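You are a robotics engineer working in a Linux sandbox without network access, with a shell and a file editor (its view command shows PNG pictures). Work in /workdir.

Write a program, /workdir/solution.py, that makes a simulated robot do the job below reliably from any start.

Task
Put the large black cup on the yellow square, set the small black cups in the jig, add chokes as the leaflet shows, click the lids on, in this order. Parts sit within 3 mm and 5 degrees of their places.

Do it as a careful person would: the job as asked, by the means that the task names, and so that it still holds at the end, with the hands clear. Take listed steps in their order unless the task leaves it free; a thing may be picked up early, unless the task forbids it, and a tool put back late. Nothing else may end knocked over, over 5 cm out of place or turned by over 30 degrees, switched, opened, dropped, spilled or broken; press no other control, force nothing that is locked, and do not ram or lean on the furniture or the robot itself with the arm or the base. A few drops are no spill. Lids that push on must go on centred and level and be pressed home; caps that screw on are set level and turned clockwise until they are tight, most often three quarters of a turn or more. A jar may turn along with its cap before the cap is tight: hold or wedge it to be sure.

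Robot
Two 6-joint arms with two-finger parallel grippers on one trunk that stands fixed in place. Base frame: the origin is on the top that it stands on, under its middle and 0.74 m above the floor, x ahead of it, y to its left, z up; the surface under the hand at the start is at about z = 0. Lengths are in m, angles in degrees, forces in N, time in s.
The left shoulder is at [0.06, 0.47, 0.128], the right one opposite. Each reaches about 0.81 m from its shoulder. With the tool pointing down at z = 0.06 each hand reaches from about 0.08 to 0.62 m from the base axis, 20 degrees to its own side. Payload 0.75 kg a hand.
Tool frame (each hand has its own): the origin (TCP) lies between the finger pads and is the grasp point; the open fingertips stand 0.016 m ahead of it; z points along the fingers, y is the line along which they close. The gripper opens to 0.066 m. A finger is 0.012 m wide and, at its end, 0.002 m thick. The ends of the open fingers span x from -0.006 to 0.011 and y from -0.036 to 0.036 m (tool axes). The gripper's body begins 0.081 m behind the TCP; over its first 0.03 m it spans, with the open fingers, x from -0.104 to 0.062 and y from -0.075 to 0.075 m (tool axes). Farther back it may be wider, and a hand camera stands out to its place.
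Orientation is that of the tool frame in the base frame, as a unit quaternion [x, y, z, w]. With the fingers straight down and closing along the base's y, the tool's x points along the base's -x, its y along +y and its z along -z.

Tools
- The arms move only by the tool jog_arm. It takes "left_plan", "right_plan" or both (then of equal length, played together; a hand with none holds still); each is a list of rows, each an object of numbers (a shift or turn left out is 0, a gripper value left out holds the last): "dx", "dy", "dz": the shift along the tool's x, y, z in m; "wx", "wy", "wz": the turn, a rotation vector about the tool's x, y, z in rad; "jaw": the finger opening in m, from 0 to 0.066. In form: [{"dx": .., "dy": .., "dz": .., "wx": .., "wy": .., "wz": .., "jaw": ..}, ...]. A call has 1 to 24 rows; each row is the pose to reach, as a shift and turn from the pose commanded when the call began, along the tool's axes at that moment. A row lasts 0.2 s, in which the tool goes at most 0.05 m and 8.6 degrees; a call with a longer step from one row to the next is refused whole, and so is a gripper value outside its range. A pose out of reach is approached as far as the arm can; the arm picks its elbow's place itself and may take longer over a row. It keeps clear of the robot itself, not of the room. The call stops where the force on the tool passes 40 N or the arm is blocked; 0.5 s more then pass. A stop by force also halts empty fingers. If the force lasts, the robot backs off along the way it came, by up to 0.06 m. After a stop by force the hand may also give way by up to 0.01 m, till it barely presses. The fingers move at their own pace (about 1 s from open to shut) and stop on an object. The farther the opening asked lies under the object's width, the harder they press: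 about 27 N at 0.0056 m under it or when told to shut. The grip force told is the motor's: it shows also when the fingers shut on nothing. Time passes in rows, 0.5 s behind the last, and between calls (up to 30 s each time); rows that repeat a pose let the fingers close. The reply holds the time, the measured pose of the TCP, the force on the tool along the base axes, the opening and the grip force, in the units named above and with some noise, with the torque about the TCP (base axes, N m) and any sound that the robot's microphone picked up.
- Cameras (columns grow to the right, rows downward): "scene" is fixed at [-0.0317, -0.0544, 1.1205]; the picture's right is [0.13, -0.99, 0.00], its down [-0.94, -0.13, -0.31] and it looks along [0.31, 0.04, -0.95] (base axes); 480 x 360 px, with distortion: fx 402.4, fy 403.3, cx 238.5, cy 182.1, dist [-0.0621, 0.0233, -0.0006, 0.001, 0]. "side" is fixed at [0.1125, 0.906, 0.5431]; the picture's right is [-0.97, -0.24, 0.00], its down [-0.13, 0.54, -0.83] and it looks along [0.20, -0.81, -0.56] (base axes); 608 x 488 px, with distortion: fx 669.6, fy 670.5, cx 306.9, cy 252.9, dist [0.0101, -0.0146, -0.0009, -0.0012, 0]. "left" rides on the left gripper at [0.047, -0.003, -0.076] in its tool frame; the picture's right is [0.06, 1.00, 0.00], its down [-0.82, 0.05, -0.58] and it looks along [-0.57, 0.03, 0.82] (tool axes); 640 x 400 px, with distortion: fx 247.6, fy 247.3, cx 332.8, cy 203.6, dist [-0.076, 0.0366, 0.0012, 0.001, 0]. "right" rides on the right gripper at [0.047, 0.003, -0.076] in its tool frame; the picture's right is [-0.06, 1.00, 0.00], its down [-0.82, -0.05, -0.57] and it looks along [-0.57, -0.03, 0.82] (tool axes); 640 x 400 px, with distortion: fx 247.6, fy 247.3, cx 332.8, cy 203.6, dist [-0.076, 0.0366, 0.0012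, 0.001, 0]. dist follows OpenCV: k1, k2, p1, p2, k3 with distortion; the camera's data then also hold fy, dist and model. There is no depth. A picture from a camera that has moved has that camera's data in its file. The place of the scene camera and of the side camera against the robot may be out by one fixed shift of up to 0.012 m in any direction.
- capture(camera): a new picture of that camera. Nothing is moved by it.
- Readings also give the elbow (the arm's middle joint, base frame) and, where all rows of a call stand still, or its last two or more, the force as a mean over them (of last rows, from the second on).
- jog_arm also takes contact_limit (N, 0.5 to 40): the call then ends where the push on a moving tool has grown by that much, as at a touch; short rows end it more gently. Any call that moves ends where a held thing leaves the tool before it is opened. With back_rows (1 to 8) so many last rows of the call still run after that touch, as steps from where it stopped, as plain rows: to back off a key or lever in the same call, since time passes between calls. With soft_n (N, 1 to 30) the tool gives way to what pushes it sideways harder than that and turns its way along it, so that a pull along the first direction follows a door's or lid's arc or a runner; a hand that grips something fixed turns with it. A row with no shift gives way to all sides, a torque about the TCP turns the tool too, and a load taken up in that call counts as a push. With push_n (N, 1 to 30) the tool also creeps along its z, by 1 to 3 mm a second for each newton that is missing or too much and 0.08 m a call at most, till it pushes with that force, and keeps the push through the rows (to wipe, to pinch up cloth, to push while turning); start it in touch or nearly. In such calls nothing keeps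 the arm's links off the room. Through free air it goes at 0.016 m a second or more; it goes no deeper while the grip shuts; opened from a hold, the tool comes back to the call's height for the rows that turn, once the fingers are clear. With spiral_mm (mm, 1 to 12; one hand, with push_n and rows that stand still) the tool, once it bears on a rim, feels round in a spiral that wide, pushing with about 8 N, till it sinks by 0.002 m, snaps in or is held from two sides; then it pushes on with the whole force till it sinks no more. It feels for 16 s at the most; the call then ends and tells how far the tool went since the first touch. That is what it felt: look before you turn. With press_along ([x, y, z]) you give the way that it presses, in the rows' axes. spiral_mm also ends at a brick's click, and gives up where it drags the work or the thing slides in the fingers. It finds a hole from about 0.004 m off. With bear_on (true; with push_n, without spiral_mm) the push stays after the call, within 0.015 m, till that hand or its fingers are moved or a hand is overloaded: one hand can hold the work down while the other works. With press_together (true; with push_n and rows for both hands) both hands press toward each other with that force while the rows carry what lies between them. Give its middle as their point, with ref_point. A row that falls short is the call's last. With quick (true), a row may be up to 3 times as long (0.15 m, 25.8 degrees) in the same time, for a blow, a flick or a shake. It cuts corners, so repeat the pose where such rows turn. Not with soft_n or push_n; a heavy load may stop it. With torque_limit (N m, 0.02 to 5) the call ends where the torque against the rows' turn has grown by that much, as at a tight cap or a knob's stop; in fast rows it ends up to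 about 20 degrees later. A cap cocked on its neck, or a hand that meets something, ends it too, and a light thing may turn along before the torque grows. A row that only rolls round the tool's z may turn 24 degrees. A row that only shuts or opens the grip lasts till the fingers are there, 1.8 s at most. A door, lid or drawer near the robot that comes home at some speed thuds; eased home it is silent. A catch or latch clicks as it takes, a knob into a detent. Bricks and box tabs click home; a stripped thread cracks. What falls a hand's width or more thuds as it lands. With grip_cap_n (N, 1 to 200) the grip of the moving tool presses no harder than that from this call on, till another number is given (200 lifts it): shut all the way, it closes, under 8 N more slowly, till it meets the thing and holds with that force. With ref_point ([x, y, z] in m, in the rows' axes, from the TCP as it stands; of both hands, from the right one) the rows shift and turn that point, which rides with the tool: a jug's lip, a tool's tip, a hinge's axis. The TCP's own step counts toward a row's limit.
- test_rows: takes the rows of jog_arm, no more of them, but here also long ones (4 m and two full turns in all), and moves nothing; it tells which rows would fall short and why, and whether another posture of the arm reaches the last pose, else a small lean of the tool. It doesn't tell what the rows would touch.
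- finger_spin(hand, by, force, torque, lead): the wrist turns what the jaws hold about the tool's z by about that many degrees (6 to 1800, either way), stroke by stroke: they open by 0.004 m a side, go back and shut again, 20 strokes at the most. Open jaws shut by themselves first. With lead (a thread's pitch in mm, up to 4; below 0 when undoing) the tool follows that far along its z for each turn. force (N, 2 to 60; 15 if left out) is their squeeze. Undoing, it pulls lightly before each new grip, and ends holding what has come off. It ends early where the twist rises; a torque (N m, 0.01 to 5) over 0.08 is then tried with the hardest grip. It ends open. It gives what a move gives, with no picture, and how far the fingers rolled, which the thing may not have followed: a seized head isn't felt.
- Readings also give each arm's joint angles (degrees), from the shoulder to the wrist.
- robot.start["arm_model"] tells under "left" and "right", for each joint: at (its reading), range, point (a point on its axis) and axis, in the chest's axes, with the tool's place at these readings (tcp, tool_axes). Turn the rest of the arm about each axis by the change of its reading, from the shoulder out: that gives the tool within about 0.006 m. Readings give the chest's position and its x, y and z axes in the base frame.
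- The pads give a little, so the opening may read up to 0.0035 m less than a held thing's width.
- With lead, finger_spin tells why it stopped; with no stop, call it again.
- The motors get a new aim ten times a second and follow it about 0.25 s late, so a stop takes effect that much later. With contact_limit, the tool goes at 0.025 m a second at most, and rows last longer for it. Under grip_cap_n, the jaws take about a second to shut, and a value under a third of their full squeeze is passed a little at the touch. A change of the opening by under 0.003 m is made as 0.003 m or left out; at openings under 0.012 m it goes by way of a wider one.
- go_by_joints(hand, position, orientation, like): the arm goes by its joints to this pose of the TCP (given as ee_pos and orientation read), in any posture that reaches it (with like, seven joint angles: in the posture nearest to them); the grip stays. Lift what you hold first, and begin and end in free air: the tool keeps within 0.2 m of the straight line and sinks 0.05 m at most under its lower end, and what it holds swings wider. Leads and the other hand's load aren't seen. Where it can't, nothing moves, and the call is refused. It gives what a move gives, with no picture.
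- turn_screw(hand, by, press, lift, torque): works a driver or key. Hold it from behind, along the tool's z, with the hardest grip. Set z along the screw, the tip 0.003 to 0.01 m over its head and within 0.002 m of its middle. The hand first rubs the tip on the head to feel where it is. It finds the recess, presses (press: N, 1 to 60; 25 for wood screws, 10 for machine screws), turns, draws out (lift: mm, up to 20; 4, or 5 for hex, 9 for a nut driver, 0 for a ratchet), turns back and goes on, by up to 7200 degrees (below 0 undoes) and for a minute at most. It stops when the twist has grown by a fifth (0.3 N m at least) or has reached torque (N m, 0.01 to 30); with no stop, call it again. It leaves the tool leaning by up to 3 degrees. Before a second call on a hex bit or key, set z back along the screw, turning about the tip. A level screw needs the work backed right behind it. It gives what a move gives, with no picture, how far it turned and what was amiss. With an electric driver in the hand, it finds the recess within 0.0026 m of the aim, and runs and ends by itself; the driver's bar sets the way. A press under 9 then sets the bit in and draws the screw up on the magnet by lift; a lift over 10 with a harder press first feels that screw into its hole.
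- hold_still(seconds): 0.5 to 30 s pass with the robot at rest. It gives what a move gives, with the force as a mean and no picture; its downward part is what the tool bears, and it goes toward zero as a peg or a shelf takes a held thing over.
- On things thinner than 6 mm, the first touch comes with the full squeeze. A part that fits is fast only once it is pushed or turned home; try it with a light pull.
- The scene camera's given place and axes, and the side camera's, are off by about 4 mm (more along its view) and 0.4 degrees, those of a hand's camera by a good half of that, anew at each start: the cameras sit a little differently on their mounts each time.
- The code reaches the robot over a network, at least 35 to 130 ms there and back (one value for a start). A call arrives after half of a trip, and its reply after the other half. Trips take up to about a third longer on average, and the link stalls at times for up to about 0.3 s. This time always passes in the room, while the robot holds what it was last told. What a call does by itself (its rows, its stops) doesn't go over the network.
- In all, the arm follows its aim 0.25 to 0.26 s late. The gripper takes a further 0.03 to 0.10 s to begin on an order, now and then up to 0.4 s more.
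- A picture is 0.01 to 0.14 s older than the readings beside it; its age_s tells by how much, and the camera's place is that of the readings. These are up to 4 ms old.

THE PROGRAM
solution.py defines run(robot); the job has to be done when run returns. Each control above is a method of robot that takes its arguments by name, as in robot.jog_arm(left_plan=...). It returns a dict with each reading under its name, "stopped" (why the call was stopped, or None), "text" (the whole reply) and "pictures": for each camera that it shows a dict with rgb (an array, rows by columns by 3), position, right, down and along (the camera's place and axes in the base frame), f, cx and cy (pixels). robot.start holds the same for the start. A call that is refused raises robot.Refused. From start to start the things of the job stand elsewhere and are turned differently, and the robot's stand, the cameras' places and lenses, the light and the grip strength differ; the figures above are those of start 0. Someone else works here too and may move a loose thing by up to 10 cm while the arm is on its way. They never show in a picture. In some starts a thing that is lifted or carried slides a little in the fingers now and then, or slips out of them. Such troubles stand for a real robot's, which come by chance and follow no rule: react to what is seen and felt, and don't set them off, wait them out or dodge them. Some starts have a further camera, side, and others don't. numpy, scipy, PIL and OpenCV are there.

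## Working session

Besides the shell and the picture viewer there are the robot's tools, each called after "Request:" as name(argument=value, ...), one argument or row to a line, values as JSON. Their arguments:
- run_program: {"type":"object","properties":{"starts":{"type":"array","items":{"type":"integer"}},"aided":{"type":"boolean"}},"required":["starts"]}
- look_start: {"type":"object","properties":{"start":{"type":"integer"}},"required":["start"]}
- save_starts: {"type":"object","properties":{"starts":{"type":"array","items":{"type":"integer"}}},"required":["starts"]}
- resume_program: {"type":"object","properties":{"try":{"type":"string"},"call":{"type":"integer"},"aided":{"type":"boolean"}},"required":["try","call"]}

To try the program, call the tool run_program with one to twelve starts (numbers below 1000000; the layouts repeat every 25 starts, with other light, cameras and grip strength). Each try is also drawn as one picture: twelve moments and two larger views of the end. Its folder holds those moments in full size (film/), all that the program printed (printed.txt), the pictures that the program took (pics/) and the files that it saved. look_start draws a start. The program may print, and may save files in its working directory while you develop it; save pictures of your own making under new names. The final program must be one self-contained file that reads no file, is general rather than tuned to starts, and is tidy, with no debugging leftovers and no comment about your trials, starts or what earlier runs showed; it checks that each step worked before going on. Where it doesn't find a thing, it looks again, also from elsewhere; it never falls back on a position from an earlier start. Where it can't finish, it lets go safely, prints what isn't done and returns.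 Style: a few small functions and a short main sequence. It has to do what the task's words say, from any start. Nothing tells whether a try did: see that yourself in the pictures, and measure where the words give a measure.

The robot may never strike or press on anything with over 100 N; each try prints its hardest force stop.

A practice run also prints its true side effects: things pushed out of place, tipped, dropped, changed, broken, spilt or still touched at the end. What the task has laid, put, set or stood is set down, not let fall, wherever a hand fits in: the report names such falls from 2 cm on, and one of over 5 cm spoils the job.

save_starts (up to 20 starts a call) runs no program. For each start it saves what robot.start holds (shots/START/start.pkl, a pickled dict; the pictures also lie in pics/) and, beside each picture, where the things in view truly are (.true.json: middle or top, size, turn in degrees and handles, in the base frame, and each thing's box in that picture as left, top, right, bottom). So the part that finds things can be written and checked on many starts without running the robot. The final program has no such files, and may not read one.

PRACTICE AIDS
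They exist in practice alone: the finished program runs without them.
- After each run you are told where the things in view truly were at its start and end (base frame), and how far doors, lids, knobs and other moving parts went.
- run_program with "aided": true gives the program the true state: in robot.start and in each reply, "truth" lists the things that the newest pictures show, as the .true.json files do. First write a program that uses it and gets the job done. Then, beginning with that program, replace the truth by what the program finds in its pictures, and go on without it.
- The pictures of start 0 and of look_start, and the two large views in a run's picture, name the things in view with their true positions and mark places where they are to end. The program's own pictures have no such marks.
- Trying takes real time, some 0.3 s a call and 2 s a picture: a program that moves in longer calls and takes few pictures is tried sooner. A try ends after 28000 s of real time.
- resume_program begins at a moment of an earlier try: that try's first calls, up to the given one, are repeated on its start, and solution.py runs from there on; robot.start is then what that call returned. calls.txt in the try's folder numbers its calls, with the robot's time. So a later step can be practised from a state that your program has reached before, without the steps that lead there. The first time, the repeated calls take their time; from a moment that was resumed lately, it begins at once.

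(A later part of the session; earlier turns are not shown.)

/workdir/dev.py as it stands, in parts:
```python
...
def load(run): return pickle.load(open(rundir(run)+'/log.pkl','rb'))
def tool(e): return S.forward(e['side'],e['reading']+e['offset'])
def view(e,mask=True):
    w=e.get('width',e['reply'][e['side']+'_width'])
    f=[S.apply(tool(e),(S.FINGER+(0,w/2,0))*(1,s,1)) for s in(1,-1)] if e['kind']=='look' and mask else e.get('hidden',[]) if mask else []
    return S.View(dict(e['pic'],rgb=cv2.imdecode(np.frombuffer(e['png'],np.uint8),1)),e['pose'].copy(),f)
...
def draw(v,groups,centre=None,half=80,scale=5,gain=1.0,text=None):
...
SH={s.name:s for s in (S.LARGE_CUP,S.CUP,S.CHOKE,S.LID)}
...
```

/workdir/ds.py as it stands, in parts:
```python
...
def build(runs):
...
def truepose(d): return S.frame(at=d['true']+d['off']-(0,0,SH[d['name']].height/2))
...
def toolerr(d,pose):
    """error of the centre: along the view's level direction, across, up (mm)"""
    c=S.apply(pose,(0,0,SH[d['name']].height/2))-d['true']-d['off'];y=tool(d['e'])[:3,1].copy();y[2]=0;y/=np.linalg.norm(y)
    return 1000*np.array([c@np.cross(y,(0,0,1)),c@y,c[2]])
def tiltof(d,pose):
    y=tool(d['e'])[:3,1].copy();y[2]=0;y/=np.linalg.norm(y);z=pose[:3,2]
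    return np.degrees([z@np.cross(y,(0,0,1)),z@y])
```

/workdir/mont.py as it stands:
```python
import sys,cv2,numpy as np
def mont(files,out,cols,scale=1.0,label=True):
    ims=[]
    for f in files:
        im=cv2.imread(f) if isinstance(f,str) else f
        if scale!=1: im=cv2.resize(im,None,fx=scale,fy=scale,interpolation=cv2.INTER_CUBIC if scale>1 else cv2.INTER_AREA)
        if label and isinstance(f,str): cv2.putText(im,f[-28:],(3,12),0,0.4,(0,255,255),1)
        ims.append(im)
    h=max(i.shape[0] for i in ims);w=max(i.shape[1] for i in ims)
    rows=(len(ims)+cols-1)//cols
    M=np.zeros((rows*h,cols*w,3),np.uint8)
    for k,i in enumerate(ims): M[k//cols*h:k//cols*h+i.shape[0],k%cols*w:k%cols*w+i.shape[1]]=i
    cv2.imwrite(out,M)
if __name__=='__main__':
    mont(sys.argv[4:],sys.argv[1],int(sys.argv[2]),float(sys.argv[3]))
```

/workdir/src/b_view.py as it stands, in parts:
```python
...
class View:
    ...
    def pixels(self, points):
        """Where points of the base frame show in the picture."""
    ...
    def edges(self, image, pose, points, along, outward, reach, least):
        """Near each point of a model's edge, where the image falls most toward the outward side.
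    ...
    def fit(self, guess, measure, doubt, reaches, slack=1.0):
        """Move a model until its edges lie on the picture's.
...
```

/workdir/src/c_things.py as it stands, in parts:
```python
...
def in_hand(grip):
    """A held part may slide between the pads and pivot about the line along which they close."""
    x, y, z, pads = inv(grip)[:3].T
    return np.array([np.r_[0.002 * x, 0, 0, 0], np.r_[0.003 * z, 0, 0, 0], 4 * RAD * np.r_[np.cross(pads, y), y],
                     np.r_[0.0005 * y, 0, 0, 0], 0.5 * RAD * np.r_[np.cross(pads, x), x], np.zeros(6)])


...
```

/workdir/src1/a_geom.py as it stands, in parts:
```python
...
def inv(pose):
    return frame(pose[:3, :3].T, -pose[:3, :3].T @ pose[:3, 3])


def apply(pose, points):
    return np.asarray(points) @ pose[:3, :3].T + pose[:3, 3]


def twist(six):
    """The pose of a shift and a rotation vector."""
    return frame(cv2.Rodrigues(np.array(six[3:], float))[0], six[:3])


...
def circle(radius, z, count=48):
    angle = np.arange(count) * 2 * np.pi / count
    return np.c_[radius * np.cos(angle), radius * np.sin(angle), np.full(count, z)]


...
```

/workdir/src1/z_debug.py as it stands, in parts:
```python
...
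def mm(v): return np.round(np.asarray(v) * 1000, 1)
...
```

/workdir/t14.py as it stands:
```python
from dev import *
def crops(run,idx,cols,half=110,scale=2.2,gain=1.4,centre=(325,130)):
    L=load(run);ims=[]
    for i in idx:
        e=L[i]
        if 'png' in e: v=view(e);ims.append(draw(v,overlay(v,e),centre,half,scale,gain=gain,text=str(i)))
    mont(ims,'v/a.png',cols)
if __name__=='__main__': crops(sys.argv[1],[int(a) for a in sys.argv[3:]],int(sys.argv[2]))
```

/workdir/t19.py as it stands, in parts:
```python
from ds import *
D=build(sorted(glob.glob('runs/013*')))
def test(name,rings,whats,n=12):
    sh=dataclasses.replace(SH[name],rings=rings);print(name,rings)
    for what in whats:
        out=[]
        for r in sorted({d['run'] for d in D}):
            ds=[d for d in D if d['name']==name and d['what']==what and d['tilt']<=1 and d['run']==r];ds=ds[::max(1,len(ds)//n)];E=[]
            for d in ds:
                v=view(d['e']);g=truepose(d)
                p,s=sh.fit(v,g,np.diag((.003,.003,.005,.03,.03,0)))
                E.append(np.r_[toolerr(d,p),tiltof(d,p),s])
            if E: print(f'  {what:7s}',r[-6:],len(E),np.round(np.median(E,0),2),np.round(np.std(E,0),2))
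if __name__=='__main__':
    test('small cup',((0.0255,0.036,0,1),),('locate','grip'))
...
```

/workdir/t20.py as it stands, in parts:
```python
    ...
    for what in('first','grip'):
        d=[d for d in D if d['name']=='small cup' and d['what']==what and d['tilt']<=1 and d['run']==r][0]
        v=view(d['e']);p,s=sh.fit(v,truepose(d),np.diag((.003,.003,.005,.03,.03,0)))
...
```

```bash
cd /workdir && python - <<'EOF'
from dev import *
L=load('runs/013_start2')
prev=None
for i in range(724,761):
    e=L[i]
    if e['kind']!='jog': continue
    a,r=np.degrees(e['aim']),np.degrees(e['reading'])
    if prev is not None:
        print(i,'daim',np.round(a-prev[0],2),'dq',np.round(r-prev[1],2),'aim-q',np.round(a-r,2),S.mm(tool(e)[:3,3]))
    prev=a,r
EOF
python t14.py runs/013_start2 4 689 692 698 712 723 732 747 756 788 797 
```

```text
725 daim [ -4.19  45.17 -76.82  -0.37  31.76   1.01] dq [ -3.88  44.52 -76.35  -0.12  31.76   0.67] aim-q [-0.23 -0.48 -1.18 -0.06  0.08  0.02] [252.   44.4 102.9]
727 daim [ 0.    1.02  3.58 -0.36 -4.25 -0.2 ] dq [ 0.01  1.25  2.32 -0.28 -3.78 -0.08] aim-q [-0.24 -0.71  0.07 -0.13 -0.38 -0.11] [253.6  46.4  79.6]
729 daim [ 0.7  -1.19  0.71 -0.36 -0.86  0.  ] dq [ 0.12 -0.01  1.23 -0.31 -1.44  0.03] aim-q [ 0.33 -1.88 -0.45 -0.19  0.19 -0.14] [253.2  45.9  73.5]
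731 daim [ 0.09 -0.12  0.07 -0.2   0.    0.53] dq [ 0.03 -0.03  0.03 -0.01 -0.    0.03] aim-q [ 0.4  -1.97 -0.41 -0.39  0.19  0.36] [252.9  45.9  73.6]
733 daim [ 0.07  0.13  0.72 -0.23 -1.15  0.18] dq [ 0.15  0.06  0.32 -0.4  -0.69  0.19] aim-q [ 0.32 -1.9  -0.   -0.22 -0.26  0.35] [253.1  46.8  71.6]
734 daim [ 0.    1.4   0.42  0.   -0.62  0.01] dq [ 0.07 -0.11  0.65 -0.12 -0.88  0.11] aim-q [ 0.25 -0.39 -0.23 -0.09 -0.01  0.25] [252.9  47.2  69.5]
735 daim [-0.55  0.21  0.41  0.22 -0.62  0.  ] dq [-0.02  0.06 -0.05  0.03 -0.17 -0.02] aim-q [-0.29 -0.24  0.24  0.09 -0.46  0.28] [253.2  47.9  69.3]
736 daim [ 0.   -2.3  -3.4   0.03  3.88  0.  ] dq [-0.03 -0.59 -2.1  -0.03  3.26  0.13] aim-q [-0.25 -1.95 -1.06  0.14  0.16  0.15] [253.2  46.4  85.1]
737 daim [ 0.   -0.81 -1.41  0.13  2.18 -0.49] dq [-0.02 -0.71 -1.63  0.1   2.27 -0.05] aim-q [-0.23 -2.06 -0.84  0.17  0.07 -0.29] [253.  46. 100.]
739 daim [ 0.    2.39  2.87 -0.51 -3.26  0.  ] dq [-0.05  0.87  2.   -0.24 -2.84 -0.15] aim-q [-0.18 -0.54  0.03 -0.09 -0.35 -0.14] [254.4  46.2  81.7]
741 daim [ 0.    0.28  0.4   0.59 -0.55 -0.04] dq [ 0.05  0.23  0.59  0.42 -0.82  0.1 ] aim-q [-0.23 -0.48 -0.16  0.08 -0.08 -0.28] [252.6  46.9  76.6]
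743 daim [ 0.    0.   -0.04 -0.48  0.28  0.05] dq [-0.03  0.04  0.3  -0.34  0.17 -0.09] aim-q [-0.2  -0.53 -0.49 -0.06  0.03 -0.13] [253.2  44.6  74.4]
745 daim [ 0.    0.    0.48  0.2  -1.09  0.  ] dq [-0.02  0.08  0.1   0.02 -0.75 -0.02] aim-q [-0.18 -0.6  -0.11  0.12 -0.31 -0.11] [254.   46.5  73.5]
746 daim [ 0.61  0.46  0.43  0.   -0.63  0.48] dq [ 0.07  0.4   0.12 -0.06 -0.78  0.18] aim-q [ 0.36 -0.54  0.2   0.18 -0.16  0.19] [254.2  48.2  69.4]
747 daim [ 0.    0.21  0.41  0.   -0.62  0.  ] dq [ 0.04 -0.06  0.19 -0.02 -0.54  0.04] aim-q [ 0.32 -0.27  0.42  0.2  -0.24  0.15] [254.3  49.4  69.2]
748 daim [ 0.   -2.39 -3.26  0.02  3.79 -0.46] dq [ 0.1  -0.77 -1.6  -0.02  3.37  0.07] aim-q [ 0.22 -1.89 -1.23  0.23  0.18 -0.38] [252.2  46.1  83.9]
749 daim [-0.57 -0.83 -1.52  0.13  2.22 -0.17] dq [ 0.04 -0.64 -1.77  0.    2.41 -0.04] aim-q [-0.39 -2.08 -0.98  0.36 -0.01 -0.51] [251.8  45.9  98.9]
751 daim [-0.08  2.47  2.99 -0.02 -3.5   0.08] dq [ 0.    0.85  2.25 -0.02 -3.51  0.02] aim-q [-0.47 -0.46 -0.24  0.36 -0.01 -0.45] [252.4  47.7  79.8]
753 daim [-0.11  0.    0.43  0.13 -0.42 -0.13] dq [-0.05 -0.    0.67  0.08 -0.58 -0.07] aim-q [-0.54 -0.46 -0.47  0.41  0.15 -0.51] [252.2  46.7  76.3]
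755 daim [-0.12  0.31 -1.1   0.21  0.53 -0.14] dq [-0.36  0.51 -0.72  0.64  0.8  -0.47] aim-q [-0.29 -0.66 -0.86 -0.01 -0.12 -0.18] [253.5  46.1  75. ]
757 daim [ 0.7  -1.57  0.99 -0.45 -0.37  0.57] dq [ 0.11 -0.02  0.13 -0.42 -0.26  0.22] aim-q [ 0.3  -2.21 -0.   -0.04 -0.23  0.16] [253.9  46.4  74.6]
758 daim [ 0.    0.    0.64  0.   -0.82  0.  ] dq [ 0.02 -0.06  0.45 -0.   -0.4   0.02] aim-q [ 0.28 -2.15  0.19 -0.04 -0.65  0.14] [253.5  45.8  72.8]
759 daim [ 0.    1.76  0.43  0.   -0.63  0.  ] dq [ 0.04  0.12  0.51 -0.04 -0.9  -0.02] aim-q [ 0.24 -0.51  0.1   0.   -0.38  0.15] [253.5  46.5  69.2]
760 daim [ 0.    0.21  0.41  0.29 -0.62  0.07] dq [-0.01 -0.04  0.22  0.02 -0.75 -0.02] aim-q [ 0.25 -0.26  0.3   0.27 -0.25  0.24] [254.1  48.   68.8]
```

View /workdir/v/a.png

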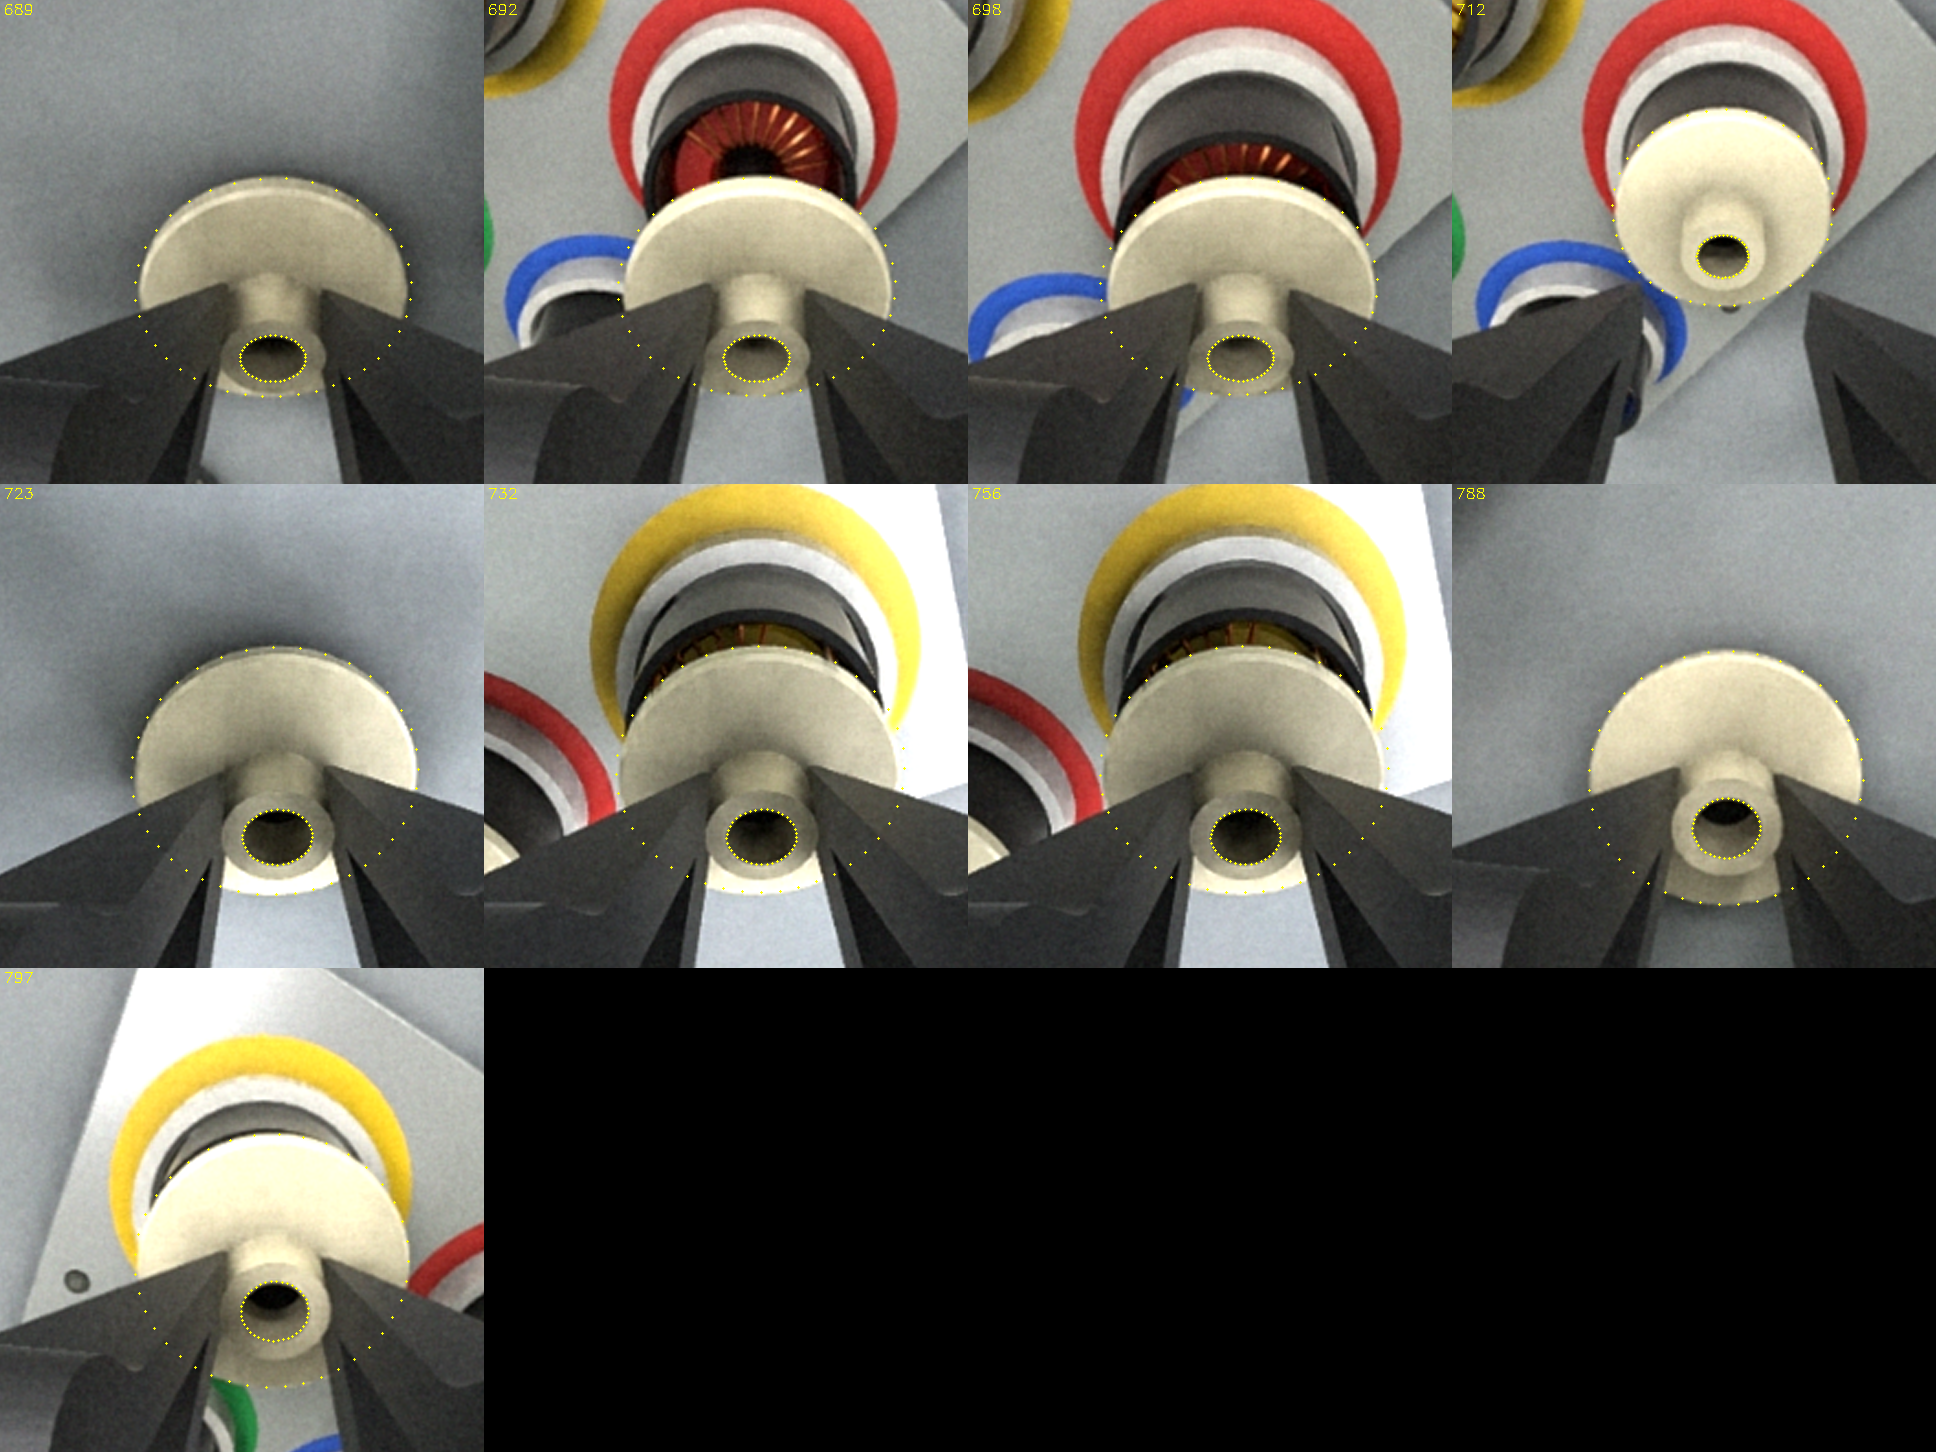

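```bash
cd /workdir && cat > t21.py <<'EOF'
from ds import *
D=build(sorted(glob.glob('runs/013*')))
rng=np.random.default_rng(0)
def test(name,rings,whats,n=12,show=False,**kw):
    sh=dataclasses.replace(SH[name],rings=rings,**kw);print(name,rings);ims=[]
    for what in whats:
        for r in sorted({d['run'] for d in D}):
            ds=[d for d in D if d['name']==name and d['what']==what and d['tilt']<=1 and d['run']==r];ds=ds[::max(1,len(ds)//n)];E=[]
            for d in ds:
                v=view(d['e']);g=truepose(d)
                doubt=S.in_hand(S.inv(tool(d['e']))@g) if what=='grip' else np.diag((.003,.003,.001,.005,.005,0)) if what=='first' else S.ON_TABLE
                if what=='grip': doubt[3]*=2
                g=g@S.twist(rng.uniform(-1,1,6)*(1,1,1 if what=='grip' else 0,0,0,0)@doubt)
                p,s=sh.fit(v,g,doubt)
                E.append(np.r_[1000*(S.inv(tool(d['e']))[:3,:3]@(0,0,0)+0)+toolerr(d,p),tiltof(d,p),s])
                if show and (abs(E[-1][0])>2 or abs(E[-1][3])>2.5): ims.append(draw(v,[(v.pixels(S.apply(p,S.circle(r_[0],r_[1],40))),(0,255,255)) for r_ in rings]+[(sh.edges[1],(0,0,255))],v.pixels(S.apply(p,(0,0,.02))),90,2.2,1.5,f"{d['run'][-1]} {d['i']} {np.round(E[-1][[0,2,3]],1)}"))
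            if E: print(f'  {what:7s}',r[-6:],len(E),np.round(np.median(E,0),2),np.round(np.std(E,0),2))
    if ims: mont(ims[:12],'v/a.png',4)
if __name__=='__main__':
    test('small cup',((0.026,0.036,0,1),(0.0238,0.036,-1,1)),('locate','first','grip'),show=True)
    test('lid',((0.026,0.009,1,1),(0.026,0.006,-1,1),(0.0057,0.023,0,-1)),('locate','first','grip'))
    test('choke',((0.02,0.0205,1,1),(0.02,0.0015,-1,1)),('locate','first','grip'))
EOF
python t21.py; tail -5 runs/013_start6/notes.txt | cut -c1-200
```

```text
small cup ((0.026, 0.036, 0, 1), (0.0238, 0.036, -1, 1))
  locate  start2 14 [ 0.83 -0.81 -1.45  0.01 -0.04  0.96] [1.05 0.5  1.16 0.04 0.04 0.04]
  locate  start3 17 [ 0.27  0.06 -1.74  0.01 -0.01  0.96] [0.24 0.38 0.66 0.03 0.04 0.02]
  locate  start4 15 [-0.47 -0.25 -0.39 -0.    0.01  0.95] [1.02 0.49 0.26 0.02 0.02 0.08]
  locate  start6 12 [-0.24 -0.29 -0.32  0.01 -0.    0.94] [0.46 0.61 0.53 0.04 0.03 0.08]
  first   start2 9 [ 0.91 -0.65 -1.39  0.01 -0.07  0.94] [1.19 0.69 1.13 0.02 0.02 0.05]
  first   start3 11 [ 0.62 -0.2  -1.48  0.01 -0.03  0.95] [0.33 0.33 0.64 0.02 0.05 0.03]
  first   start4 5 [-0.58 -0.02 -0.27 -0.01  0.03  0.95] [0.75 0.39 0.35 0.01 0.04 0.08]
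  first   start6 8 [-0.05 -0.34 -0.17  0.01 -0.02  0.84] [0.3  0.39 0.24 0.01 0.04 0.08]
  grip    start2 15 [ 0.33 -0.27 -0.23  0.13 -0.03  0.93] [0.53 0.34 0.51 0.76 0.18 0.05]
  grip    start3 14 [ 0.61 -0.23 -1.09  0.11 -0.02  0.95] [0.3  0.33 0.29 0.67 0.13 0.1 ]
  grip    start4 14 [-0.01  0.17 -0.37 -0.27 -0.02  0.97] [0.53 0.44 1.   1.19 0.05 0.06]
  grip    start6 13 [-0.04 -0.17 -0.34  0.56 -0.04  0.82] [0.79 0.28 1.71 0.83 0.19 0.05]
lid ((0.026, 0.009, 1, 1), (0.026, 0.006, -1, 1), (0.0057, 0.023, 0, -1))
  locate  start2 16 [-0.2   0.34 -0.31 -0.07 -0.08  0.98] [0.92 0.6  1.13 0.13 0.09 0.08]
  locate  start6 6 [-0.3  -0.1   0.1  -0.08 -0.09  0.94] [0.56 0.27 0.66 0.11 0.05 0.07]
  first   start2 5 [ 0.21  0.14  0.59 -0.12 -0.1   0.93] [0.94 0.63 1.   0.05 0.05 0.08]
  first   start6 2 [-0.16 -0.05 -0.1  -0.2  -0.04  0.65] [0.44 0.09 0.72 0.   0.01 0.14]
  grip    start2 15 [-0.05  0.02  0.99 -1.3  -0.02  0.85] [1.57 0.65 1.6  1.59 0.1  0.11]
  grip    start6 5 [-0.31  0.35  1.72 -1.08  0.    0.7 ] [0.29 0.3  0.27 0.23 0.05 0.01]
choke ((0.02, 0.0205, 1, 1), (0.02, 0.0015, -1, 1))
  locate  start2 12 [-1.58  0.06  0.84 -0.    0.01  0.84] [0.93 1.06 0.93 0.01 0.01 0.09]
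  locate  start4 13 [-0.67 -0.82 -0.32 -0.01  0.01  0.69] [0.38 1.06 0.66 0.01 0.01 0.09]
  locate  start6 17 [-0.38 -0.51 -0.35 -0.    0.    0.7 ] [0.54 0.73 0.67 0.01 0.01 0.17]
  first   start2 4 [-0.82 -0.02  0.83  0.    0.01  0.8 ] [0.86 0.85 1.   0.   0.   0.02]
  first   start4 9 [-0.64 -0.96 -0.18  0.01 -0.    0.72] [0.74 1.07 0.37 0.01 0.   0.06]
  first   start6 4 [ 0.1   0.1  -0.7   0.01  0.    0.72] [0.58 0.82 0.51 0.02 0.01 0.1 ]
  grip    start2 11 [ 0.06 -0.12 -0.87 -0.1   0.05  0.75] [0.54 0.3  0.74 1.01 0.05 0.06]
  grip    start4 12 [ 0.53 -0.46 -0.58  0.78  0.05  0.76] [0.47 0.37 0.38 1.95 0.04 0.03]
  grip    start6 16 [ 0.08 -0.15 -0.6   0.98  0.01  0.82] [0.36 0.3  0.73 2.32 0.03 0.05]
[852]   press 24 [-0.9 -3.1 -6.7] None 
[853]   press 27 [-0.9 -3.1 -6.8] None 
[854]   press 30 [-0.9 -3.2 -6.9] None 
[855]   press 33 [-0.9 -3.2 -7. ] None 
[855] cpu 44 clock 951.8
```

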